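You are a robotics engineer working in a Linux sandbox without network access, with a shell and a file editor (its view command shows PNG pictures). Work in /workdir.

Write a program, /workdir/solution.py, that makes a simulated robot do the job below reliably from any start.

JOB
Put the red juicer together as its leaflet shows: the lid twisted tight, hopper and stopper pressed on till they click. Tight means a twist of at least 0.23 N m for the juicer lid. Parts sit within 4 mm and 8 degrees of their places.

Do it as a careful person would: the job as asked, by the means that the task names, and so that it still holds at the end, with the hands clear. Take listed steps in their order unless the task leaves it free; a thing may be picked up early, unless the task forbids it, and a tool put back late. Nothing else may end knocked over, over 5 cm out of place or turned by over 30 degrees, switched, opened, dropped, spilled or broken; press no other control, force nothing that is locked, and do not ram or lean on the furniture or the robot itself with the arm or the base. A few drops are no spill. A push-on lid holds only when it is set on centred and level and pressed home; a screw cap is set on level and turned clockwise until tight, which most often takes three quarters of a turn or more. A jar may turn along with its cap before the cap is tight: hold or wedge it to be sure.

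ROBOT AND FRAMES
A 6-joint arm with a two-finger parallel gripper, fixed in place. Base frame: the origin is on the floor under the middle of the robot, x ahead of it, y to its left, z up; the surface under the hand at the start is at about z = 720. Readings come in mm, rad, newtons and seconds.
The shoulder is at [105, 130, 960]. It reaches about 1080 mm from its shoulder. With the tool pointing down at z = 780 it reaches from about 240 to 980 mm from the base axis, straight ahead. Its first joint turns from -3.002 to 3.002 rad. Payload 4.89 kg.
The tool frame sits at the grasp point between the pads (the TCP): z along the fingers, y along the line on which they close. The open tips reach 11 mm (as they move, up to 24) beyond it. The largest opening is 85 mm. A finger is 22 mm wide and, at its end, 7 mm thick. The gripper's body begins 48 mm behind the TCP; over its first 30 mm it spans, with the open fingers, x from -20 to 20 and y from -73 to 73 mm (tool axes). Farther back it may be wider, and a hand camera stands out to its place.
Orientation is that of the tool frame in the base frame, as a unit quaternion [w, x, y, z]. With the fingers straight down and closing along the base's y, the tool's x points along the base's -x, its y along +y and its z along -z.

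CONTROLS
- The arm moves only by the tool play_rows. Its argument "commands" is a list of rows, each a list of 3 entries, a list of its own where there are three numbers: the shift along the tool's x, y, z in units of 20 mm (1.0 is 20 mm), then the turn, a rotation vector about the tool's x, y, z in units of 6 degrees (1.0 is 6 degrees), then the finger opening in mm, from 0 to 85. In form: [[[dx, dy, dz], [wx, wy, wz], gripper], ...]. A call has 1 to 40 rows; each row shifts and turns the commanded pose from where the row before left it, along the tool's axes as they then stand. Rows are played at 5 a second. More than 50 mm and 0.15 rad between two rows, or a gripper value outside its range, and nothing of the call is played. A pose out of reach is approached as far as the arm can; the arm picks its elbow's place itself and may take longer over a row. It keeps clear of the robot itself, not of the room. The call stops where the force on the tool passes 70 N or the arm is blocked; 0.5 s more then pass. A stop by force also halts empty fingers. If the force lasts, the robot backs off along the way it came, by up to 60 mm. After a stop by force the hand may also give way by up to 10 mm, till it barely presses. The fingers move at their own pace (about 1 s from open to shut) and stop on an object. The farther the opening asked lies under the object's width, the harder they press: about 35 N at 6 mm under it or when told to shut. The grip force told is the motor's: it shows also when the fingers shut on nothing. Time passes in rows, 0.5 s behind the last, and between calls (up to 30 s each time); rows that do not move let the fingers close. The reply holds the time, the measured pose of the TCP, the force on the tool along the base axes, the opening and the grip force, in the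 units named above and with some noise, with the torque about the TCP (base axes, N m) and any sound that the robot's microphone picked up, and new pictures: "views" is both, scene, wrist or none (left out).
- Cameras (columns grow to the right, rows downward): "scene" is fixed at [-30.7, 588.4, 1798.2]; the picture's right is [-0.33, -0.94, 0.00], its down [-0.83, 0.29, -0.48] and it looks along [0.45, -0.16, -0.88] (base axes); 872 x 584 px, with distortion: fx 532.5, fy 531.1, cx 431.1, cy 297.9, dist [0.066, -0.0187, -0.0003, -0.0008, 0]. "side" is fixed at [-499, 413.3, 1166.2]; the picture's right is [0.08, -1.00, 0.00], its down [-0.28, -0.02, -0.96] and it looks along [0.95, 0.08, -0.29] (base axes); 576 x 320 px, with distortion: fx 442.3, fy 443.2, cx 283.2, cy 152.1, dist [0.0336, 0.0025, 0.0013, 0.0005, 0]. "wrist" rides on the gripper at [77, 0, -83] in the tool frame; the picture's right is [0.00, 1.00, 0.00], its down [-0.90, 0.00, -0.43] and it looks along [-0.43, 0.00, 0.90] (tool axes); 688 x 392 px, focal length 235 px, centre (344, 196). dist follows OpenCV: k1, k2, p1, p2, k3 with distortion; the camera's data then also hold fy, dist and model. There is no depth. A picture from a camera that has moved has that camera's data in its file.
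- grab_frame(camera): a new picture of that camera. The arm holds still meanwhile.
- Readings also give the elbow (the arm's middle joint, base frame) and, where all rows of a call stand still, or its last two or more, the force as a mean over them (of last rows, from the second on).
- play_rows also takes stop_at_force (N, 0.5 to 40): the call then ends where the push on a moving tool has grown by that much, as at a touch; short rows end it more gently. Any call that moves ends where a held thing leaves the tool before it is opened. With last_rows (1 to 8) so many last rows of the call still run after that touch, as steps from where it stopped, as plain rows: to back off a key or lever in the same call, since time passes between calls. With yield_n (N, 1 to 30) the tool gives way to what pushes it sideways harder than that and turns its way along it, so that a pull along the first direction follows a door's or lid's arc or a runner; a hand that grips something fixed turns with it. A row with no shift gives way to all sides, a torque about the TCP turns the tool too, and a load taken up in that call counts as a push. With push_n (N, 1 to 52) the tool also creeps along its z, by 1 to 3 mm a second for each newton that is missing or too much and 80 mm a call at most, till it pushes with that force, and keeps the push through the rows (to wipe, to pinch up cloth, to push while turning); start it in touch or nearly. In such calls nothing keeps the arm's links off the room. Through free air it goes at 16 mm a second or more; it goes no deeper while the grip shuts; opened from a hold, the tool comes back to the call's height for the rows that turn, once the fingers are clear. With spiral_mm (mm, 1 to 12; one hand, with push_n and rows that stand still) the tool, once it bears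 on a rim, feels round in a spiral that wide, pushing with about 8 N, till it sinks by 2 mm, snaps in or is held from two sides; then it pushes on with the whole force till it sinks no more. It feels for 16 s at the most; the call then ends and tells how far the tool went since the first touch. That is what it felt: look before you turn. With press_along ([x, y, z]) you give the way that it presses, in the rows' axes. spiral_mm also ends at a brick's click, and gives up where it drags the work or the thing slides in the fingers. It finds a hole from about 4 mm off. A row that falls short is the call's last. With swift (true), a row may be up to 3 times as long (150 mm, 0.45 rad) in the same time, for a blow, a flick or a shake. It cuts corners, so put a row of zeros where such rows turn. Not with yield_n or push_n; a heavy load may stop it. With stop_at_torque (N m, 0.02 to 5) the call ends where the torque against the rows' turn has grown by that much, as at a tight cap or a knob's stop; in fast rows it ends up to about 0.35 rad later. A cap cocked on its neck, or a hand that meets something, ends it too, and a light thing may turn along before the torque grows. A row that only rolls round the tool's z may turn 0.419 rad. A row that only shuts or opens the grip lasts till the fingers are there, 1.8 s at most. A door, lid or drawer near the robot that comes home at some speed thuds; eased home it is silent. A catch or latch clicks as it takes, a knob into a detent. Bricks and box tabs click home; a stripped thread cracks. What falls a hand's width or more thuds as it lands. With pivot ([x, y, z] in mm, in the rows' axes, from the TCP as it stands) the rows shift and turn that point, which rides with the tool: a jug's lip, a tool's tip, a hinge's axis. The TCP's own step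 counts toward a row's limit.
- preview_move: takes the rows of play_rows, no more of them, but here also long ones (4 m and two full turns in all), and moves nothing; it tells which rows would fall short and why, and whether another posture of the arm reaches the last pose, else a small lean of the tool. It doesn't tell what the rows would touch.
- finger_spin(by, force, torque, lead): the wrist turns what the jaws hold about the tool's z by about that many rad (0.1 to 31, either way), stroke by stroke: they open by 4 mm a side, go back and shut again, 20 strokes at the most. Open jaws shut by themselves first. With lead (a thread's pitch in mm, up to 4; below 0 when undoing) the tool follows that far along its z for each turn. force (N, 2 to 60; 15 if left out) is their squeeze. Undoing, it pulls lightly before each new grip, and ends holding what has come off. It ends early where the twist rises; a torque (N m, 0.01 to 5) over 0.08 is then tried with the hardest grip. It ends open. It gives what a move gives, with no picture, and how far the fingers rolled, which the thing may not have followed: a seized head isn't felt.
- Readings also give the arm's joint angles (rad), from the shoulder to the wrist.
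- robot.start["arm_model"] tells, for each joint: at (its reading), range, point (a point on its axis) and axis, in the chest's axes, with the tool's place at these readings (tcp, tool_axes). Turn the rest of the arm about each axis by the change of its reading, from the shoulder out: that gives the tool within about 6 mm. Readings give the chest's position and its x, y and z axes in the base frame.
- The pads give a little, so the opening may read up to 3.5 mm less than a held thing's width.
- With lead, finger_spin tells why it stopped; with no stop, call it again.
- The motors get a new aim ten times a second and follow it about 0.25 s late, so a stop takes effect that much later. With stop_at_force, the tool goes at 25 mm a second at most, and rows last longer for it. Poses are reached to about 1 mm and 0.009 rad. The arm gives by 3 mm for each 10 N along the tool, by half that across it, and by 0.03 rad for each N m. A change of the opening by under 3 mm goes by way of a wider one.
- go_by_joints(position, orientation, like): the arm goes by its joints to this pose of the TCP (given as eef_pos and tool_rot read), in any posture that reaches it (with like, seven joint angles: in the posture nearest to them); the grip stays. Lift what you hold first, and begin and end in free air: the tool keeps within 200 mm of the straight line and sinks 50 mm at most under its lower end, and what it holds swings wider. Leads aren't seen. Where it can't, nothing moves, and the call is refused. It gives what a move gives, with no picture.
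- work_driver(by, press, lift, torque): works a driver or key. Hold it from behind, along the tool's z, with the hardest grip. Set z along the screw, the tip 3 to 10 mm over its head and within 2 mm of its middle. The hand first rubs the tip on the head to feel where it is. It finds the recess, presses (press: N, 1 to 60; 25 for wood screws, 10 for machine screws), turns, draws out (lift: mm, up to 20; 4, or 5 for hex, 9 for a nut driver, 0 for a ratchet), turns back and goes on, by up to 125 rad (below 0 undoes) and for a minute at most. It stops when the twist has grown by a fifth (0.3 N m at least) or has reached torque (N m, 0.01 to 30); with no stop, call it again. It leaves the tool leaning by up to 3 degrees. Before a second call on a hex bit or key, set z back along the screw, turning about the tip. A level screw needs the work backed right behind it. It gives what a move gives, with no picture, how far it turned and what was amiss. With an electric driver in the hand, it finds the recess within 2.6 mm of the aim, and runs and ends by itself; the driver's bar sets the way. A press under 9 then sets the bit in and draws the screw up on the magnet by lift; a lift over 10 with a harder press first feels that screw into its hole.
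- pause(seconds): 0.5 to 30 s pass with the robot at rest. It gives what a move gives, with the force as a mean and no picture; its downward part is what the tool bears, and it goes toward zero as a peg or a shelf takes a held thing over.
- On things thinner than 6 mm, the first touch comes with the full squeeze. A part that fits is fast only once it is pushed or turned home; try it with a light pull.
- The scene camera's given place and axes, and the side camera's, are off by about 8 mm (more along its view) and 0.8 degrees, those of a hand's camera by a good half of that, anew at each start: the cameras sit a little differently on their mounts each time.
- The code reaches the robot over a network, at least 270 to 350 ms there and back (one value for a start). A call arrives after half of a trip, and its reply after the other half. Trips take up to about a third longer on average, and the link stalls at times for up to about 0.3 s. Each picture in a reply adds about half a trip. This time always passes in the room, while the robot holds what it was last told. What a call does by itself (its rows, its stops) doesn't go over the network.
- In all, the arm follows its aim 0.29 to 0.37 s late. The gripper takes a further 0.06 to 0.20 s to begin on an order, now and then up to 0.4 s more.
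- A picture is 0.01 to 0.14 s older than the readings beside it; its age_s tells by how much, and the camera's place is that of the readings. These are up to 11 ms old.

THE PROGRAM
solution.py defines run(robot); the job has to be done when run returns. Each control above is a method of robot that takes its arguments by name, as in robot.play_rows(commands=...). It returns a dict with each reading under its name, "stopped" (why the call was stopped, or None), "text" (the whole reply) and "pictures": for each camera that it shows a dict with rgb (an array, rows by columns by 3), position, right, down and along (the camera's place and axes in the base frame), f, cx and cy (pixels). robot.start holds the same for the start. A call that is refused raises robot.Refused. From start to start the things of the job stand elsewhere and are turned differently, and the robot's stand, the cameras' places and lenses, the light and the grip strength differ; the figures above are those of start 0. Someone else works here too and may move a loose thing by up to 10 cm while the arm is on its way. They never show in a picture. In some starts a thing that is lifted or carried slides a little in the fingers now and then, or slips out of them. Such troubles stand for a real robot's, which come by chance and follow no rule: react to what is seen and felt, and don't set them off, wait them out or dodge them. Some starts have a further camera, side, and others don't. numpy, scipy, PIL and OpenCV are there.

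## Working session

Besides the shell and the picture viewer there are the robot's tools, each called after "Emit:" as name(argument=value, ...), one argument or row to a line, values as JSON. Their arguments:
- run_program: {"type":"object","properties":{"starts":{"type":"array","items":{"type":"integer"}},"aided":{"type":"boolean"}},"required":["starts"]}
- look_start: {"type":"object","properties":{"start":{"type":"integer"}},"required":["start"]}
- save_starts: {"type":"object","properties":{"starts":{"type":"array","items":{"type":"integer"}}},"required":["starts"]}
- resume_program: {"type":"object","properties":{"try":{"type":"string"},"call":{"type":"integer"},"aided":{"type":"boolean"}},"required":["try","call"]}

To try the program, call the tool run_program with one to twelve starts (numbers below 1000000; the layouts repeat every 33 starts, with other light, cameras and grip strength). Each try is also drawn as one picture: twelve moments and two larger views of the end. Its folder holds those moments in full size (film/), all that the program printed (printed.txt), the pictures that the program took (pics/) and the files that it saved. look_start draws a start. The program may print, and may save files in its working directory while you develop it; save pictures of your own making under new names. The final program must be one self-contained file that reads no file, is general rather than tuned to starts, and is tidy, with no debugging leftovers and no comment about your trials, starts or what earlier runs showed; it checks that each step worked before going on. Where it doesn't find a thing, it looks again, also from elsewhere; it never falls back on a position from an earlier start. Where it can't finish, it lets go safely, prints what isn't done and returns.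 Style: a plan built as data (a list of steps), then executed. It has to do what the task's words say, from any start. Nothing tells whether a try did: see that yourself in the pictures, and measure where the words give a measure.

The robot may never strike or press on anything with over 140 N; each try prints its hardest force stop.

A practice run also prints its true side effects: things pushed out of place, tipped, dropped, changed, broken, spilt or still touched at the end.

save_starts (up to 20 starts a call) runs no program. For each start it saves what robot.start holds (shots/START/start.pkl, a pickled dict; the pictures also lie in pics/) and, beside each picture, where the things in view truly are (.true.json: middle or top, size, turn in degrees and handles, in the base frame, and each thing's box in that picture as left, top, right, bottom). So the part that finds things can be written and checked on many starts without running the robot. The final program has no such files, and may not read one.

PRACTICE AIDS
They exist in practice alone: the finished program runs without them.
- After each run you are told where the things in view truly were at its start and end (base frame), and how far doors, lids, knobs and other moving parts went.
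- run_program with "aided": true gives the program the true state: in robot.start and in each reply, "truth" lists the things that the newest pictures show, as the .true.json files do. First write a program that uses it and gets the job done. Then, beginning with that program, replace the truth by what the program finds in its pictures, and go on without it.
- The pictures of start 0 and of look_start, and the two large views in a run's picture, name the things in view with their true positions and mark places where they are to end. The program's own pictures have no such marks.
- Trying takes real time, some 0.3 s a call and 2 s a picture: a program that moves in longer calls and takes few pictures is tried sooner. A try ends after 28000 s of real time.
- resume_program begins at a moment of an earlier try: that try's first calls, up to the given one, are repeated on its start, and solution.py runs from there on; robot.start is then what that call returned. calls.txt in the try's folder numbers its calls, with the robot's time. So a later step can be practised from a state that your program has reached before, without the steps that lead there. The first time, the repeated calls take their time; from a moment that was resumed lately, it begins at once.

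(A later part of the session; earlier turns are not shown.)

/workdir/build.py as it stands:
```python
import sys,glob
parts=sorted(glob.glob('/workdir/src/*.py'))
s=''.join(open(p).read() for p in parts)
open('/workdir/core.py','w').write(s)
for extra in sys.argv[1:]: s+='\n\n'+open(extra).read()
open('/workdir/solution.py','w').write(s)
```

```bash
            extra=[l.split('; the comm')[0].replace('the force on the tool changed by as much as was asked','FORCE') for l in r['text'].split('\n') if l.split(':')[0] not in ('t','eef_pos','tool_rot','wrist_force','torque','gripper_width','grasp_force','joint angles','elbow','chest position','chest axes',"joints allow a turn about the tool's z of",'mean force') and 'pics/' not in l and l.strip()]
            o=' '.join(f'{x[:4]}{y}' for x,y in a.items() if x not in('commands','views','press_along'))
            log(f"  #{s.n} {k[:4]}{len(a.get('commands',[]))}{'P' if r['pictures'] else ''} {o} "+f"{r.get('eef_pos')}F{r.get('wrist_force')}".replace(' ','')+f" w{r.get('gripper_width')}",*extra)
            return r
        return f
def shot(tag,views,name,frame,room):
    for v in views:
        if id(v) not in VIEWS: VIEWS[id(v)]=(v,)
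        SHOTS.append((f'{tag}#{v.n}',v.n,name,frame.copy(),[(k,p.copy()) for k,p in room.places.items() if k!=name]))
def wrap(cls,name,after=None,before=None):
    old=getattr(cls,name)
    def f(self,*a,**k):
        if before: before(self,*a,**k)
        r=old(self,*a,**k)
        if after: after(self,r,*a,**k)
        return r
    setattr(cls,name,f)
ALL={}
def _v(s,r,*a,**k):
    s.n=SPY[0].n;ALL[s.n]=(cv2.imencode('.png',s.rgb)[1],s.tool,s.opening)
wrap(View,'__init__',_v)
def shot(tag,views,name,frame,room):
    for v in views: SHOTS.append((tag,v.n,name,frame.copy(),[(k,p.copy()) for k,p in room.places.items() if k!=name]))
def _m(s,r,name,views,start=6): log('measure',name,desc(s.room.places[name]),round(r,2));shot('m',views[-2 if len(views)==2 else -1:],name,s.room.places[name],s.room)
wrap(Eyes,'measure',_m)
wrap(Eyes,'calibrate',lambda s,r,f:log('calibrate',r,desc(f),desc(s.room.places.get('base')),rel(pose(LENS,LENS_AXES),s.arm.mount)))
wrap(Eyes,'survey',lambda s,r,names,*a:log('survey',a,'; '.join(f'{n} {desc(s.room.places.get(n))}' for n in names)))
wrap(Eyes,'search_round',lambda s,r,name,p,d,v=None:log('search_round',name,np.round(p),d,r,desc(s.room.places.get(name))))
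def _r(s,r): log('inhand',rel(inverse(s.on_part),s.held),'at',desc(s.arm.tool@s.held),round(agreement(SHAPES[s.name],s.arm.tool@s.held,[s.arm.view],s.eyes.known()),2));shot('hand',[s.arm.view],s.name,s.arm.tool@s.held,s.room)
wrap(Hand,'remeasure',_r)
def _p(s,name,grip,on_part,views): s.on_part=on_part;log('pick',name,f'w{grip.width} pitch{angle(on_part[:3,2],-UP):.0f} roll{s.arm.kinematics.roll(s.room.places[name]@on_part):.0f}')
wrap(Hand,'pick',None,_p)
wrap(Hand,'expect',None,lambda s,name,v:shot('exp',[v],name,s.room.places[name],s.room))
wrap(Hand,'lower',lambda s,r,seat:log('lowered',rel(seat.frame,s.arm.tool@s.held)),lambda s,seat:log('lower',desc(seat.frame),'drop',seat.drop))
wrap(Fitter,'carry_out',None,lambda s,st:log('=====',st.part))
wrap(Fitter,'set_aside',None,lambda s,n,v:print('aside',n))
wrap(Fitter,'aim_at_spout',lambda s,r:log('spout',desc(s.room.places['bowl']),heading(s.room.places['bowl'][:3,0])))
def _s(s,r,st):
    S=SHAPES[st.part];e=inverse(s.seat(st).frame)@s.room.places[st.part];o=carry(e,S.middle)-S.middle
    if length(o)<40: log('SITS',st.part,r,np.round(o,1),'tilt',round(float(angle(e[:3,2],UP)),1),'yaw',round(heading(e[:3,0]),1),'click',s.arm.clicked)
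wrap(Fitter,'sits',_s)
FIT=[None]
wrap(Fitter,'__init__',lambda s,r,robot:FIT.__setitem__(0,s))
_run=run
def run(robot):
    SPY[0]=Spy(robot)
    try: _run(SPY[0])
    except BaseException: log(traceback.format_exc());builtins.print('CRASH',traceback.format_exc()[-300:])
    pickle.dump((SHOTS,ALL,FIT[0].arm.mount,FIT[0].room.places),open('shots.pkl','wb'))
EOF
python3 build.py dbg.py && cat > t3.py <<'EOF'
from d7 import *
import time,sys
res=pickle.load(open('fit7.pkl','rb'))
class R: start=pickle.load(open('shots/0/start.pkl','rb'))
for s in map(int,sys.argv[1:]):
    f=Fitter(R);room=f.room;room.places=dict(res[s][1]);K=f.arm.kinematics;out=''
    D,truth,m=load(s,res[s][0])
    if 'pusher' not in room.places:
        c=truth['pusher']['centre'];room.places['pusher']=search(SHAPES['pusher'],Sweep(D['pusher'],shift(c[0],c[1],724),(100,100)))[0]
    for st in PLAN:
        n=st.part;t=time.time();seat=f.seat(st);c=f.chooser.choose(n,seat)
        if c:
            g,o,su=c;p=angle(o[:3,2],-UP)
            if p>1 and n!='hopper' or time.time()-t>3 or su.drop>st.drop+3: out+=f" {n[:6]}:p{p:.0f},d{su.drop},{time.time()-t:.0f}s"
        else:
            a=[1 for x in f.spare_seats(n) if f.chooser.choose(n,x)]
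            out+=f' {n}:NONE({len(a)}){time.time()-t:.0f}s'
        room.places[n]=seat.frame
    print(s,out)
EOF
(python3 t3.py 1 2 4 5 6 7 & python3 t3.py 11 20 23 25 28 32; wait)
```

```text
11  wiper :p0,d20.0,12s strain:p30,d6.0,8s pusher:NONE(0)0s stoppe:p12,d0.0,5s
20  pulp c:p45,d0.0,0s wiper :p0,d20.0,8s pusher:p45,d0.0,0s stopper:NONE(0)1s
23  wiper :p0,d20.0,10s strain:p0,d0.0,5s pusher:NONE(0)0s stoppe:p12,d0.0,5s
25  hub seal:NONE(3)4s wiper :p0,d20.0,11s strain:p0,d0.0,7s pusher:p30,d0.0,0s stoppe:p12,d0.0,5s
28  pulp c:p30,d0.0,0s wiper :p0,d20.0,9s strain:p30,d6.0,7s stoppe:p12,d0.0,3s
32  pulp c:p30,d0.0,0s wiper :p0,d20.0,7s strain:p0,d0.0,4s pusher:NONE(0)0s stoppe:p12,d0.0,3s
1  wiper :p0,d20.0,10s strain:p0,d0.0,6s stoppe:p36,d0.0,1s
2  wiper :p0,d20.0,11s strain:p0,d0.0,5s pusher:p90,d21.0,0s stoppe:p12,d0.0,3s
4  wiper :p0,d20.0,13s strain:p0,d0.0,9s stoppe:p12,d0.0,4s
5  wiper :p15,d22.0,9s strain:p0,d0.0,6s pusher:p60,d2.0,0s stoppe:p12,d0.0,5s
6  juice :p15,d0.0,0s wiper :p0,d20.0,9s strain:p30,d6.0,5s stoppe:p12,d0.0,4s
7  wiper :p0,d20.0,10s strain:p0,d0.0,7s pusher:p30,d0.0,0s stoppe:p12,d0.0,2s
```

```bash
cd /workdir && wc -l src/*.py dbg.py build.py && cat src/a_shapes.py
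```

```text
  331 src/a_shapes.py
  153 src/b_sight.py
  147 src/c_find.py
  152 src/d_arm.py
  129 src/e_room.py
  123 src/f_grips.py
  119 src/g_eyes.py
  349 src/h_job.py
   61 dbg.py
    6 build.py
 1570 total
"""Put the slow juicer together in the order of its leaflet.

Each part is known by its shape. The program finds it by fitting the edges of that shape to
pictures of the hand camera, chooses a grip that suits both where the part lies and where it
goes, measures it again in the fingers, sets it down by touch and looks whether it sits.

Lengths are in mm. A pose is a 4 x 4 matrix in the base frame. A part's own frame has its
origin in the middle of its foot and z upward.
"""
from dataclasses import dataclass, replace

import cv2
import numpy as np
from scipy.ndimage import maximum_filter
from scipy.spatial.transform import Rotation

UP = np.array([0.0, 0.0, 1.0])
BOARD = 8.0  # thickness of the board on which the juicer stands


class Trouble(Exception):
    """A step did not go as it should."""


# ---------------------------------------------------------------- poses

def pose(position=(0, 0, 0), axes=None):
    result = np.eye(4)
    result[:3, 3] = position
    if axes is not None:
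        result[:3, :3] = axes
    return result


def shift(x=0.0, y=0.0, z=0.0):
    return pose((x, y, z))


def turn(axis, degrees):
    return pose(axes=Rotation.from_euler(axis, degrees, degrees=True).as_matrix())


def about(frame, degrees):
    """A pose turned about the vertical through its origin."""
    return pose(frame[:3, 3], turn("z", degrees)[:3, :3] @ frame[:3, :3])


def spin(vector):
    return cv2.Rodrigues(np.asarray(vector, float))[0]


def inverse(frame):
    return pose(-frame[:3, 3] @ frame[:3, :3], frame[:3, :3].T)


def carry(frame, points):
    return np.asarray(points, float) @ frame[:3, :3].T + frame[:3, 3]


def length(vectors):
    return np.sqrt(np.sum(np.square(vectors), axis=-1))


def unit(vectors):
    return vectors / (length(vectors)[..., None] + 1e-12)


def angle(a, b):
    return np.degrees(np.arccos(np.clip(np.sum(unit(a) * unit(b), axis=-1), -1, 1)))


def heading(vector):
    return np.degrees(np.arctan2(vector[1], vector[0]))


def swing(start, end):
    """The shortest rotation that takes one direction to another."""
    return spin(unit(np.cross(start, end)) * np.radians(angle(start, end)))


# ---------------------------------------------------------------- shapes

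class Solid:
    """A profile of (r, z) corners, swept round an axis or round a rectangle of half sizes `core`."""

    CELL = 0.5

    def __init__(self, profile, core=(0, 0), at=(0, 0), square=False, clear=False):
        self.core, self.at = np.array(core, float), np.array(at, float)
        self.square, self.clear = square, clear
        corners = np.array(profile, float)
        self.top_corner = corners.max(0)
        self.profile = corners.copy()
        corners[corners[:, 0] == 0, 0] = -min(core) - 20
        self.low = corners.min(0) - 6
        r, z = np.meshgrid(*(np.arange(a, b + 6, self.CELL) for a, b in zip(self.low, corners.max(0))),
                           indexing="ij")
        outline = corners.astype(np.float32)
        self.table = -np.array([cv2.pointPolygonTest(outline, point, True)
                                for point in zip(r.ravel(), z.ravel())], np.float32).reshape(r.shape)

    def distance(self, points):
        x = np.abs(points[..., 0] - self.at[0]) - self.core[0]
        y = np.abs(points[..., 1] - self.at[1]) - self.core[1]
        r = np.maximum(x, y)
        if not self.square:
            r = np.hypot(np.maximum(x, 0), np.maximum(y, 0)) + np.minimum(r, 0)
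        i, j = (r - self.low[0]) / self.CELL, (points[..., 2] - self.low[1]) / self.CELL
        row, column = np.clip(i, 0, self.table.shape[0] - 1), np.clip(j, 0, self.table.shape[1] - 1)
        return (self.table[(row + 0.5).astype(int), (column + 0.5).astype(int)]
                + np.hypot(i - row, j - column) * self.CELL)

    def skin(self, step=9.0):
        closed = np.vstack([self.profile, self.profile[:1]])
        rings = [ring(r, z, self.core, self.at, self.square, step)[:, :3]
                 for a, b in zip(closed, closed[1:]) if a[0] or b[0]
                 for r, z in np.linspace(a, b, int(length(b - a) / step) + 1, endpoint=False)]
        return np.vstack(rings)


def line(start, end, step=3.0):
    """Edge samples as rows of position and direction."""
    start, end = np.array(start, float), np.array(end, float)
    count = max(2, int(length(end - start) / step))
    along = (np.arange(count)[:, None] + 0.5) / count
    return np.hstack([start + along * (end - start), np.tile(unit(end - start), (count, 1))])


def ring(r, z, core=(0, 0), at=(0, 0), square=False, step=3.0):
    """Edge samples of a level circle, or of a rectangle with round or square corners."""
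    a, b = core
    pieces = []
    if not square:
        count = 4 * int(np.clip(np.pi * r / 2 / step, 2 if a else 6, 18))
        t = (np.arange(count) + 0.5) * 2 * np.pi / count
        c, s = np.cos(t), np.sin(t)
        pieces.append(np.c_[r * c + a * np.sign(c), r * s + b * np.sign(s), 0 * t + z, -s, c, 0 * t])
    if a:
        x, y = (a + r, b + r) if square else (a, b)
        for side in (-1, 1):
            pieces.append(line((-x, side * (b + r), z), (x, side * (b + r), z), step))
            pieces.append(line((side * (a + r), -y, z), (side * (a + r), y, z), step))
    return np.vstack(pieces) + [at[0], at[1], 0, 0, 0, 0]


def rings(corners, **sweep):
    return np.vstack([ring(r, z, **sweep) for r, z in corners])


def post(r, low, high, inner=0.0):
    return [(inner, low), (r, low), (r, high), (inner, high)]


@dataclass
class Shape:
    solids: list
    edges: np.ndarray     # sharp edges
    flanks: tuple = ()    # round walls, whose outline depends on the view: (r, z, r, z[, x, y])
    paint: tuple = ()     # a colour and points that have it
    repeats: int = 0      # after which turn, in degrees, it looks the same again; 0 if it is round

    def __post_init__(self):
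        self.skin = np.vstack([solid.skin() for solid in self.solids])
        self.height = self.skin[:, 2].max()
        self.radius = length(self.skin[:, :2]).max()
        self.middle = np.array([0, 0, self.height / 2])
        self.reach = length(self.skin - self.middle).max()

    def rests(self):
        """The poses in which it lies still on level ground: upright, on its sides and upside down."""
        tipped, weight = [], self.skin.mean(axis=0)
        for yaw in {0: [0], 180: [0, 90], 360: [90]}[self.repeats]:
            side = carry(turn("z", yaw), [*self.skin, weight])[:, ::2].astype(np.float32)
            hull = cv2.convexHull(side[:-1])[:, 0]
            for a, b in zip(hull, np.roll(hull, -1, axis=0)):
                lean, size = heading(b - a), length(b - a)
                if 15 < lean < 165 and size > 8 and -3 < (side[-1] - a) @ unit(b - a) < size + 3:
                    tipped.append(turn("y", lean) @ turn("z", yaw))
        return [shift(z=-carry(rest, self.skin)[:, 2].min()) @ rest for rest in [np.eye(4), *tipped, turn("y", 180)]]

    def distance(self, points):
        return np.min([solid.distance(points) for solid in self.solids], axis=0)

    def hides(self, points, eye, own=False):
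        """Which points the shape hides from an eye, both in its frame. Clear walls hide only its own."""
        hidden = np.zeros(len(points), bool)
        opaque = [solid for solid in self.solids if own or not solid.clear]
        way = unit(eye - points)
        nearest = np.sum((self.middle - points) * way, axis=1)
        near = length(points + np.maximum(nearest, 0)[:, None] * way - self.middle) < self.reach
        if opaque and near.any():
            steps = np.maximum(nearest[near] - self.reach, 0)[:, None] + np.arange(1.5, 2 * self.reach, 1.7)
            rays = points[near, None] + steps[..., None] * way[near, None]
            for solid in opaque:
                hidden[near] |= solid.distance(rays).min(axis=1) < -0.55
        return hidden

    def outline(self, eye):
        """All edges, with the outlines that the round walls have for this eye."""
        pieces = [self.edges]
        for r0, z0, r1, z1, *at in self.flanks:
            at = np.array([*(at or (0, 0)), 0.0])
            x, y, z = eye - at
            cosine = (r0 + (r1 - r0) * (z - z0) / (z1 - z0)) / (np.hypot(x, y) + 1e-6)
            if abs(cosine) < 0.9:
                for side in (-1, 1):
                    t = np.arctan2(y, x) + side * np.arccos(cosine)
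                    out = np.array([np.cos(t), np.sin(t), 0])
                    if np.all(out * at >= 0):
                        pieces.append(line(at + r0 * out + z0 * UP, at + r1 * out + z1 * UP, 2.5))
        return np.vstack(pieces)


POCKET = 115.0       # from the juicer's axis to the middle of a pocket in its tray
SPOUT_HOLE = 96.5    # from the bowl's axis to the hole for the stopper
LABELS = np.vstack([line((side * 100, y, 9), (side * 140, y, 9)) for side in (-1, 1) for y in (-53, -50, -47)])


def beaker(clear):
    sweep = dict(core=(32, 19))
    wall = Solid([(0, 0), (10, 0), (10, 88), (7.5, 88), (7.5, 3), (0, 3)], clear=clear, **sweep)
    corners = [(10, 3, 10, 85, x, y) for x in (-32, 32) for y in (-19, 19)]
    return Shape([wall], rings([(9.6, 87.6), (7.4, 87.8), (9.3, 0.5)], **sweep), corners,
                 ("clear" if clear else "dark", rings([(7.4, 50), (7.4, 70), (10.1, 45)], step=9, **sweep)), 180)


def juicer_base():
    tray, pocket = dict(core=(128, 26), square=True), dict(core=(33, 20), square=True)
    solids = [Solid([(0, 8), (64, 8), (64, 135), (0, 135)]), Solid(post(64, 135, 146.5, 60.4)),
              Solid(post(5, 135, 175)), Solid(post(40, 0, 8), **tray)]
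    collar = rings([(63.7, 146.3), (61.8, 146.5), (60.4, 135)])
    edges = [collar[np.abs(collar[:, 1]) > 21], rings([(64, 123), (64, 8)]),
             rings([(39.7, 7.7), (40, 0)], step=5, **tray)]
    for x in (-POCKET, POCKET):
        solids.append(Solid(post(14, 8, 13, 10.5), at=(x, 0), **pocket))
        edges.append(rings([(11.9, 13)], at=(x, 0), step=5, **pocket))
    return Shape(solids, np.vstack(edges), [(64, 10, 64, 144), (4.7, 138, 4.7, 172)],
                 ("red", rings([(64.1, 40), (64.1, 90)], step=12)), 360)


def juicer_bowl():
    juice, pulp = dict(core=(22.3, 5), at=(85, 0), square=True), dict(core=(21, 11), at=(-81.5, 0), square=True)
    solids = [Solid([(7, 0), (59, 0), (59, 68), (56, 68), (56, 4), (7, 4)], clear=True),
              Solid(post(10, 0, 16, 7)), Solid(post(5, 0, 18), **juice), Solid(post(5, 0, 27), **pulp)]
    spouts = np.vstack([rings([(5, 18), (5, 0)], **juice), rings([(5, 27), (5, 0)], **pulp)])
    spouts = spouts[np.abs(spouts[:, 0]) > 61]
    edges = [rings([(58.8, 68), (56, 68), (59, 0), (10, 16)]), spouts, ring(5.5, 18, at=(SPOUT_HOLE, 0))]
    return Shape(solids, np.vstack(edges), [(59, 3, 59, 65)], ("dark", line((-105, 0, 27), (-70, 0, 27))), 360)


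def round_shape(profile, edges, flanks, colour, painted):
    return Shape([Solid(profile)], rings(edges), flanks, (colour, rings(painted, step=9)))


def froth_sieve():
    sweep = dict(core=(27, 14), square=True)
    frame = Solid([(7.5, 0), (11, 0), (11, 14), (15, 14), (15, 22), (10, 22), (7.5, 19)], **sweep)
    return Shape([frame], rings([(15, 21.7), (7.6, 19), (7.6, 2.5), (15, 14)], **sweep), (),
                 ("orange", ring(12, 22, step=8, **sweep)), 180)


SHAPES = {
    "base": juicer_base(),
    "pulp cup": beaker(clear=False),
    "juice jug": beaker(clear=True),
    "froth sieve": froth_sieve(),
    "bowl": juicer_bowl(),
    "hub seal": round_shape(post(18.7, 0, 10, 11.5), [(18.7, 9.6), (11.5, 9.6), (18.7, 0.4), (11.5, 0.4)], (),
                            "orange", [(15, 10), (15, 0), (18.8, 5)]),
    "wiper frame": Shape([Solid(post(53.5, 43, 53, 48.3)), Solid(post(53.5, 0, 9, 48.3))],
                         rings([(53.5, 53), (48.3, 52), (48.3, 43), (53.5, 43), (48.3, 9), (53.5, 9),
                                (48.3, 0), (52.5, 0)]), (), ("grey", rings([(51, 53)], step=9))),
    "strainer": round_shape([(32, 0), (34.5, 0), (42, 56), (53.7, 56), (53.7, 75), (44.2, 75), (41.3, 72), (41, 56)],
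                            [(53.6, 75), (44.2, 75), (41.3, 72), (53.7, 56), (34.5, 0), (32, 1)],
                            [(53.7, 57, 53.7, 74), (34.8, 2, 42, 54)], "dark", [(41.1, 64), (53.8, 65)]),
    "auger": round_shape([(0, 0), (28.5, 0), (28.5, 46.5), (13, 50), (13, 66.5), (11.5, 68), (0, 68)],
                         [(28.7, 46.7), (12, 67.5), (13, 50), (28.7, 1.5)], [(13, 51, 13, 66)],
                         "amber", [(6, 68), (21, 48.5)]),
    "lid": round_shape([(61, 0), (64, 0), (64, 35), (23, 35), (23, 85), (19, 85), (19, 32), (61, 32)],
                       [(63.7, 34.4), (22.8, 85), (19.1, 85), (19, 34), (64, 0), (64, 5)],
                       [(23, 37, 23, 83), (64, 6, 64, 33)], "clear", [(42, 35)]),
    "hopper": round_shape([(23.5, 0), (27, 0), (27, 19), (51, 44), (47, 44), (22, 19), (19.2, 19), (19.2, 14),
                           (23.5, 14)], [(50.8, 44), (46.9, 44), (19.2, 18.7), (27, 0)],
                          [(27, 1, 27, 18), (28, 20, 50, 43)], "dark", [(35, 32), (27.1, 9)]),
    "pusher": round_shape([(0, 0), (18, 0), (18, 52), (22.5, 52), (22.5, 55), (13, 56), (13, 86), (11.3, 88), (0, 88)],
                          [(22.7, 53.6), (11.4, 87.8), (17.8, 0.7), (18, 52)], [(18, 3, 18, 50), (13, 58, 13, 85)],
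                          "white", [(6, 88), (18.1, 25), (13.1, 72)]),
    "packing ring": round_shape(post(16, 0, 11, 6), [(15.8, 11), (6, 11), (16, 0)], (), "white", [(11, 11)]),
    "stopper": round_shape([(0, 0), (5.3, 0), (5.3, 9), (9.3, 9), (9.3, 22), (8.4, 23), (0, 23)],
                           [(8.9, 22.7), (9.1, 9.2), (5, 0.3)], [(9.3, 10, 9.3, 22), (5.3, 1, 5.3, 8)],
                           "red", [(4, 23), (9.4, 16)]),
}


# ---------------------------------------------------------------- the hand

def tip_reach(opening):
    """How far the finger tips reach beyond the TCP at this opening."""
    return np.sqrt(57.0 ** 2 - (opening / 2 - 5) ** 2) - 32.5


def hand_pieces(opening):
    """The pads, the fingers' links and the hand, each as its 2 x 2 x 2 corners in the tool frame."""
    y, tip = opening / 2, tip_reach(opening)
    elbow = 62 + 0.15 * y
    links = [(11, (y, tip - 38), (y + 7, tip - 38), (y, tip), (y + 7, tip)),
             (8, (y + 7, tip - 42), (y + 14, tip - 42), (y + 7, tip - 12), (y + 11, tip - 12)),
             (13, (y + 4, tip - 52), (y + 30, tip - 56), (y + 2, tip - 38), (y + 28, tip - 44)),
             (19.5, (6, -78), (20, -82), (y + 1, tip - 41), (y + 13, tip - 42)),
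             (13, (elbow - 14, -88), (elbow + 1, -88), (y + 18, tip - 50), (y + 32, tip - 50)),
             (9, (30, -95), (elbow, -95), (30, -70), (elbow, -72))]
    fingers = [[(x, side * b, c) for x in (-half, half) for b, c in corners]
               for half, *corners in links for side in (-1, 1)]
    boxes = [((-20, 20), (-19, 19), (-80, -50)), ((-32, 32), (-38, 38), (-92, -70)), ((-38, 38), (-38, 38), (-190, -92)),
             ((-57, -35), (-16, 16), (-122, -68)), ((38, 103), (-16, 16), (-122, -72))]
    body = [[(a, b, c) for a in xs for c in zs for b in ys] for xs, ys, zs in boxes]
    return np.array(fingers + body, float).reshape(-1, 2, 2, 2, 3)


def hand_skin(opening):
    """Points on the hand and on its camera, in the tool frame."""
    points = []
    for corners in hand_pieces(opening):
        front = corners[..., 2].max()
        step = 6 if front > 10 else 11 if front > -60 else 17
        shares = [np.linspace(0, 1, int(length(np.diff(corners, axis=axis)).max() / step) + 2) for axis in range(3)]
        grid = np.einsum("ai,bj,ck,ijkn->abcn", *(np.c_[1 - share, share] for share in shares), corners)
        outside = np.ones(grid.shape[:3], bool)
        outside[1:-1, 1:-1, 1:-1] = False
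        points.append(grid[outside])
    return np.vstack(points)
```

```bash
cd /workdir && cat src/b_sight.py src/c_find.py
```

```text
# ---------------------------------------------------------------- pictures

LENS = np.array([77.0, 0.0, -83.0])                                          # in the tool frame
LENS_AXES = np.array([[0, -0.9028, -0.4301], [1, 0, 0], [0, -0.4301, 0.9028]])  # right, down, along


def edge_tensor(rgb, grain=0.0):
    """Products xx, xy, yy of the colour gradients, in units of a faint edge that stands out from the grain."""
    image = rgb.astype(np.float32)
    image = 13 * np.sqrt(image + 6) - 7 * np.sqrt(259 - image)
    gx, gy = cv2.Scharr(image, -1, 1, 0, scale=1 / 32), cv2.Scharr(image, -1, 0, 1, scale=1 / 32)
    mean = np.full((1, 3), 1 / 3 / (1.5 + 1.5 * grain) ** 2, np.float32)
    return cv2.merge([cv2.transform(product, mean) for product in (gx * gx, gx * gy, gy * gy)])


def sample(image, pixels):
    pixels = pixels.astype(np.float32)
    return cv2.remap(image, pixels[..., 0], pixels[..., 1], cv2.INTER_LINEAR, borderMode=cv2.BORDER_REPLICATE)


class View:
    """A picture of the hand camera. `mount` is the camera's pose on the tool, shared by all views."""

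    def __init__(self, picture, position, opening, mount):
        axes = np.array([picture["right"], picture["down"], picture["along"]], float).T
        self.tool = pose(position, Rotation.from_matrix(axes @ LENS_AXES.T).as_matrix())
        self.rgb, self.opening, self.mount = picture["rgb"], opening, mount
        self.focal = picture["f"]
        self.centre = np.array([picture["cx"], picture["cy"]]) - 0.5
        self.size = np.array(self.rgb.shape[1::-1])
        self.grain = 1.5 * np.sqrt(np.percentile(edge_tensor(self.rgb)[::3, ::3, ::2].sum(axis=-1), 35))
        self.tensor = edge_tensor(self.rgb, self.grain)
        self.free = self.mask()

    @property
    def camera(self):
        return self.tool @ self.mount

    def pixels(self, local):
        return local[..., :2] / np.maximum(local[..., 2:], 1) * self.focal + self.centre

    def project(self, points):
        return self.pixels(carry(inverse(self.camera), points))

    def mask(self):
        """The pixels that show neither the hand nor the picture's border."""
        mask = np.pad(np.ones(self.size[::-1] - 8, np.uint8), 4)
        for corners in hand_pieces(self.opening)[:-4]:
            pixels = self.pixels(carry(inverse(self.mount), corners.reshape(-1, 3)))
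            hull = cv2.convexHull(np.clip(pixels + 0.5, -5000, 5000).astype(np.int32))
            cv2.fillConvexPoly(mask, hull, 0)
            cv2.polylines(mask, [hull], True, 0, 6)
        return mask

    def shows(self, points):
        """Which points lie in the picture and not behind the hand."""
        columns, rows = np.clip(self.project(points) + 0.5, 0, self.size - 1).astype(int).T
        return self.free[rows, columns] > 0

    def visible(self, shape, frame, samples, others):
        """Those of a shape's samples that the picture can show."""
        eye = self.camera[:3, 3]
        samples = samples[self.shows(carry(frame, samples[:, :3]))]
        for other, place in [(shape, frame), *others]:
            back = inverse(place)
            samples = samples[~other.hides(carry(back @ frame, samples[:, :3]), carry(back, eye), other is shape)]
        return samples

    def edges(self, shape, frame, others):
        return self.visible(shape, frame, shape.outline(carry(inverse(frame), self.camera[:3, 3])), others)

    def match(self, edges, frame, spread):
        """Look across each edge sample for the picture's edges, within about `spread` pixels.

        Gives the samples in the camera's frame, the change of their pixel offset per mm that they
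        move, the offsets to the edges found and how clear those are (0 to 1).
        """
        into = inverse(self.camera) @ frame
        local = carry(into, edges[:, :3])
        pixels = self.pixels(local)
        along = unit(self.pixels(local + 0.2 * edges[:, 3:] @ into[:3, :3].T) - pixels)
        nx, ny = -along[:, 1:], along[:, :1]
        stride = max(0.7, spread / 5)
        count = int(2.5 * spread / stride) + 2
        steps = np.arange(-count, count + 1) * stride
        xx, xy, yy = np.moveaxis(sample(self.tensor, pixels[:, None] + steps[:, None] * np.c_[nx, ny][:, None]), -1, 0)
        across = np.maximum(xx * nx * nx + 2 * xy * nx * ny + yy * ny * ny, 0)
        size = np.sqrt(across)
        before, peak, after = size[:, :-2], size[:, 1:-1], size[:, 2:]
        offsets = steps[1:-1] + stride * np.clip((after - before) / (2 * (2 * peak - before - after) + 1e-6), -1, 1)
        aligned = (across / (xx + yy + 1e-3))[:, 1:-1] ** 4
        weights = ((peak > before) & (peak >= after)) * aligned * peak ** 2 / (peak ** 2 + 1.5)
        weights = weights * np.exp(-0.5 * (offsets / spread) ** 2)
        pull = weights ** 2 * np.sqrt(np.minimum(peak, 8))
        offset = np.sum(pull * offsets, axis=1) / (pull.sum(axis=1) + 1e-9)
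        depth = np.maximum(local[:, 2:], 1)
        slope = np.c_[nx, ny, -(nx * local[:, :1] + ny * local[:, 1:2]) / depth] * self.focal / depth
        return local, slope, offset, weights.max(axis=1)


# ---------------------------------------------------------------- fitting a shape to pictures

LOOSE = (30, 30, 30, 30, 30, 30)


def fit(shape, frame, views, others=(), start=8.0, slack=LOOSE, slack_axes=None, calibrate=False):
    """Move a shape till its edges lie on those of the pictures; gives its pose and the match (0 to 1).

    `start` is how many pixels it may be off. `slack` tells how far it is likely to shift along (mm)
    and turn about (degrees) the base's axes, or `slack_axes`. With `calibrate`, the camera's mount
    is corrected as well.
    """
    frame = frame.copy()
    axes = np.eye(3) if slack_axes is None else slack_axes
    prior = 1 / np.square(np.r_[slack[:3], np.radians(slack[3:]), [8] * 3, [0.012] * 3])
    free = 12 if calibrate else 6
    moved = np.zeros(12)
    spreads = np.r_[np.geomspace(max(start, 1.0), 0.9, 3 + int(3 * np.log2(max(start, 1.0)))), 0.8, 0.8]
    for index, spread in enumerate(spreads):
        if index % 4 == 0:
            edges = [view.edges(shape, frame, others) for view in views]
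        pivot = carry(frame, shape.middle)
        matrix, vector = np.diag(prior), -prior * moved
        for view, seen in zip(views, edges):
            if len(seen) < 5:
                continue
            local, slope, offset, weight = view.match(seen, frame, spread)
            world = slope @ view.camera[:3, :3].T
            lever = carry(frame, seen[:, :3]) - pivot
            rows = np.hstack([world @ axes, np.cross(lever, world) @ axes, -slope, -np.cross(local, slope)])
            weight = weight / (4 + spread ** 2)
            matrix += rows.T @ (rows * weight[:, None])
            vector += rows.T @ (offset * weight)
        step = np.zeros(12)
        step[:free] = np.linalg.solve(matrix[:free, :free], vector[:free])
        moved += step
        frame = shift(*(pivot + axes @ step[:3])) @ pose(axes=spin(axes @ step[3:6])) @ shift(*-pivot) @ frame
        if calibrate:
            views[0].mount[:] = views[0].mount @ pose(step[6:9], spin(step[9:]))
    return frame, agreement(shape, frame, views, others)


def agreement(shape, frame, views, others=()):
    """The share of a shape's edges that the pictures show where they should be."""
    found, expected = 0.0, 15.0
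    for view in views:
        seen = view.edges(shape, frame, others)
        if len(seen) >= 5:
            found += view.match(seen, frame, 0.9)[3].sum()
            expected += len(seen)
    return found / expected


# ---------------------------------------------------------------- finding things

COLOURS = {  # ranges of hue (degrees), saturation and brightness
    "red": ((-14, 16), (0.45, 2), (0.1, 2)),
    "orange": ((17, 58), (0.6, 2), (0.3, 2)),
    "amber": ((24, 52), (0.57, 2), (0.25, 2)),
    "dark": ((-999, 999), (-1, 0.7), (-1, 0.36)),
    "grey": ((-999, 999), (-1, 0.4), (-1, 0.52)),
    "clear": ((-999, 999), (-1, 0.45), (0.27, 2)),
    "white": ((-999, 999), (-1, 0.33), (0.3, 2)),
    "print": ((-999, 999), (-1, 0.33), (0.6, 2)),
}


def has_colour(rgb, colour):
    """How well each pixel fits a colour, from 0 to 1."""
    hsv = cv2.cvtColor(rgb.astype(np.float32) / 255, cv2.COLOR_RGB2HSV)
    hsv[..., 0] = (hsv[..., 0] + 180) % 360 - 180
    hsv[..., 1] *= 1 + 10 * np.maximum(hsv[..., 2] - 0.92, 0)  # bright light bleaches
    low, high = np.array(COLOURS[colour], np.float32).T
    return np.clip(0.5 + np.minimum(hsv - low, high - hsv) / np.float32([8, 0.14, 0.12]), 0, 1).min(axis=-1)


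def colour_share(shape, frame, paint, views, others=()):
    """The share of a shape's painted points that show their colour."""
    colour, points = paint
    seen = [sample(view.rgb, view.project(carry(frame, shown[:, :3]))[None])
            for view in views if len(shown := view.visible(shape, frame, points, others))]
    return float(has_colour(np.hstack(seen), colour).mean()) if seen else 0.5


def likeness(shape, frame, views, others=()):
    """How well the pictures show a shape at a pose, by edges and colour: over 0.4 or so if it is there."""
    return agreement(shape, frame, views, others) * min(1.0, 0.3 + 1.2 * colour_share(shape, frame, shape.paint,
                                                                                      views, others))


class Sweep:
    """What the pictures show on level planes over a patch of the table."""

    CELL, LAYER = 2.0, 8.0

    def __init__(self, views, middle, half):
        self.views, self.layers = views, {}
        self.corner = middle @ shift(-half[0], -half[1])
        self.size = tuple(int(2 * side / self.CELL) for side in half)

    def layer(self, index):
        """Edges, as a doubled angle, and the pictures themselves on one plane, each with its weight."""
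        if index not in self.layers:
            columns, rows = np.meshgrid(*(np.arange(count) * self.CELL for count in self.size))
            cells = carry(self.corner, np.dstack([columns, rows, 0 * rows + index * self.LAYER]))
            edges, total, pictures = 0, 0.3, []
            for view in self.views:
                pixels = view.project(cells)
                weight = sample(view.free, pixels).astype(np.float32)
                if weight.any():
                    picture = sample(cv2.GaussianBlur(view.rgb, (3, 3), 0.6), pixels)
                    xx, xy, yy = cv2.split(edge_tensor(picture, view.grain))
                    scale = weight / (cv2.dilate(xx + yy, np.ones((5, 5))) + 1.5)
                    edges, total = edges + np.array([xx - yy, 2 * xy]) * scale, total + weight
                    pictures.append((picture, weight))
            edges = [cv2.GaussianBlur(part, (0, 0), 1.2) for part in (edges + np.zeros((2, *rows.shape))) / total]
            self.layers[index] = np.float32(edges), [(picture, weight / total) for picture, weight in pictures]
        return self.layers[index]

    def gather(self, field, points, weights):
        """For each cell, the weighted sum of a field at points round it."""
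        reach = int(np.abs(points[:, :2]).max() / self.CELL) + 2
        kernel = np.zeros((2 * reach + 1, 2 * reach + 1), np.float32)
        columns, rows = (np.rint(points[:, :2] / self.CELL).astype(int) + reach).T
        np.add.at(kernel, (rows, columns), weights)
        return cv2.filter2D(field, -1, kernel, borderType=cv2.BORDER_CONSTANT)

    def template(self, shape, rest, samples):
        """Samples of a resting shape, with the share of views from above that show each."""
        back = inverse(rest)
        eyes = [(170 * np.cos(t), 170 * np.sin(t), 380) for t in np.arange(6) * np.pi / 3]
        weights = np.mean([~shape.hides(samples[:, :3], carry(back, eye), True) for eye in eyes], axis=0)
        return carry(rest, samples[:, :3]), samples[:, 3:] @ rest[:3, :3].T, weights

    def guesses(self, shape, rest, others, count):
        """The poses, clear of other things, at which a shape that rests in this way fits best."""
        rest = shift(*-carry(rest, shape.middle)[:2]) @ rest
        points, along, weights = self.template(shape, rest, shape.outline(carry(inverse(rest), (1, 1, 900))))
        weights = weights * (np.abs(along[:, 2]) < 0.6)
        painted, _, shown = self.template(shape, rest, shape.paint[1])
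        levels, paint_levels = (np.rint(p[:, 2] / self.LAYER).astype(int) for p in (points, painted))
        colours = {level: sum(has_colour(picture, shape.paint[0]) * weight for picture, weight in self.layer(level)[1])
                   + np.zeros(self.size[::-1], np.float32) for level in set(paint_levels[shown > 0])}
        upright = abs(rest[2, 2]) > 0.99
        yaws = np.arange(0, (shape.repeats or 1) if upright else 360, 12 if upright else 18)
        maps = []
        for yaw in yaws:
            turned = turn("z", yaw)
            doubled = 2 * (np.arctan2(along[:, 1], along[:, 0]) + np.radians(yaw + 90))
            edges = sum(self.gather(field, carry(turned, points[levels == level]), (weights * part)[levels == level])
                        for level in set(levels[weights > 0])
                        for field, part in zip(self.layer(level)[0], (np.cos(doubled), np.sin(doubled))))
            colour = sum(self.gather(field, carry(turned, painted[paint_levels == level]), shown[paint_levels == level])
                         for level, field in colours.items())
            maps.append(edges / weights.sum() * (0.15 + (colour + 0.01) / (shown.sum() + 0.02)))
        best, yaw = np.max(maps, axis=0), yaws[np.argmax(maps, axis=0)]
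        rows, columns = np.nonzero((best == maximum_filter(best, 15)) & (best > 0))
        found = []
        for index in np.argsort(-best[rows, columns]):
            row, column = rows[index], columns[index]
            guess = self.corner @ shift(column * self.CELL, row * self.CELL) @ turn("z", yaw[row, column]) @ rest
            if not overlaps(shape, guess, others):
                found.append(guess)
            if len(found) == count:
                break
        return found


def overlaps(shape, frame, others):
    """Whether a shape would lie within one of the others, or round it."""
    middle = carry(frame, shape.middle)
    return any(length((middle - carry(place, other.middle))[:2]) < 0.6 * max(shape.radius, min(other.radius, 64))
               for other, place in others)


def best_views(views, shape, frame, count=4):
    """The views that show most of a shape, from nearest."""
    points = carry(frame, shape.edges[::3, :3])
    worth = [view.shows(points).mean() ** 2 / length(view.camera[:3, 3] - frame[:3, 3]) for view in views]
    return [views[index] for index in np.argsort(worth)[::-1][:count] if worth[index] > 0]


def search(shape, sweep, others=(), count=3, rests=None, start=7.0):
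    """The pose that suits a shape best, with its likeness."""
    best, most = None, 0.0
    for rest in rests or shape.rests():
        for guess in sweep.guesses(shape, rest, others, count):
            views = best_views(sweep.views, shape, guess)
            near = [(other, place) for other, place in others if length(place[:2, 3] - guess[:2, 3]) < 300]
            if views:
                pixels = start * views[0].focal / length(views[0].camera[:3, 3] - guess[:3, 3])
                frame = fit(shape, guess, views, near, pixels, slack=(9, 9, 6, 12, 12, 15))[0]
                score = likeness(shape, frame, views, near)
                if score > most and not overlaps(shape, frame, near):
                    best, most = frame, score
                if most > 0.5:
                    return best, most
    return best, most
```

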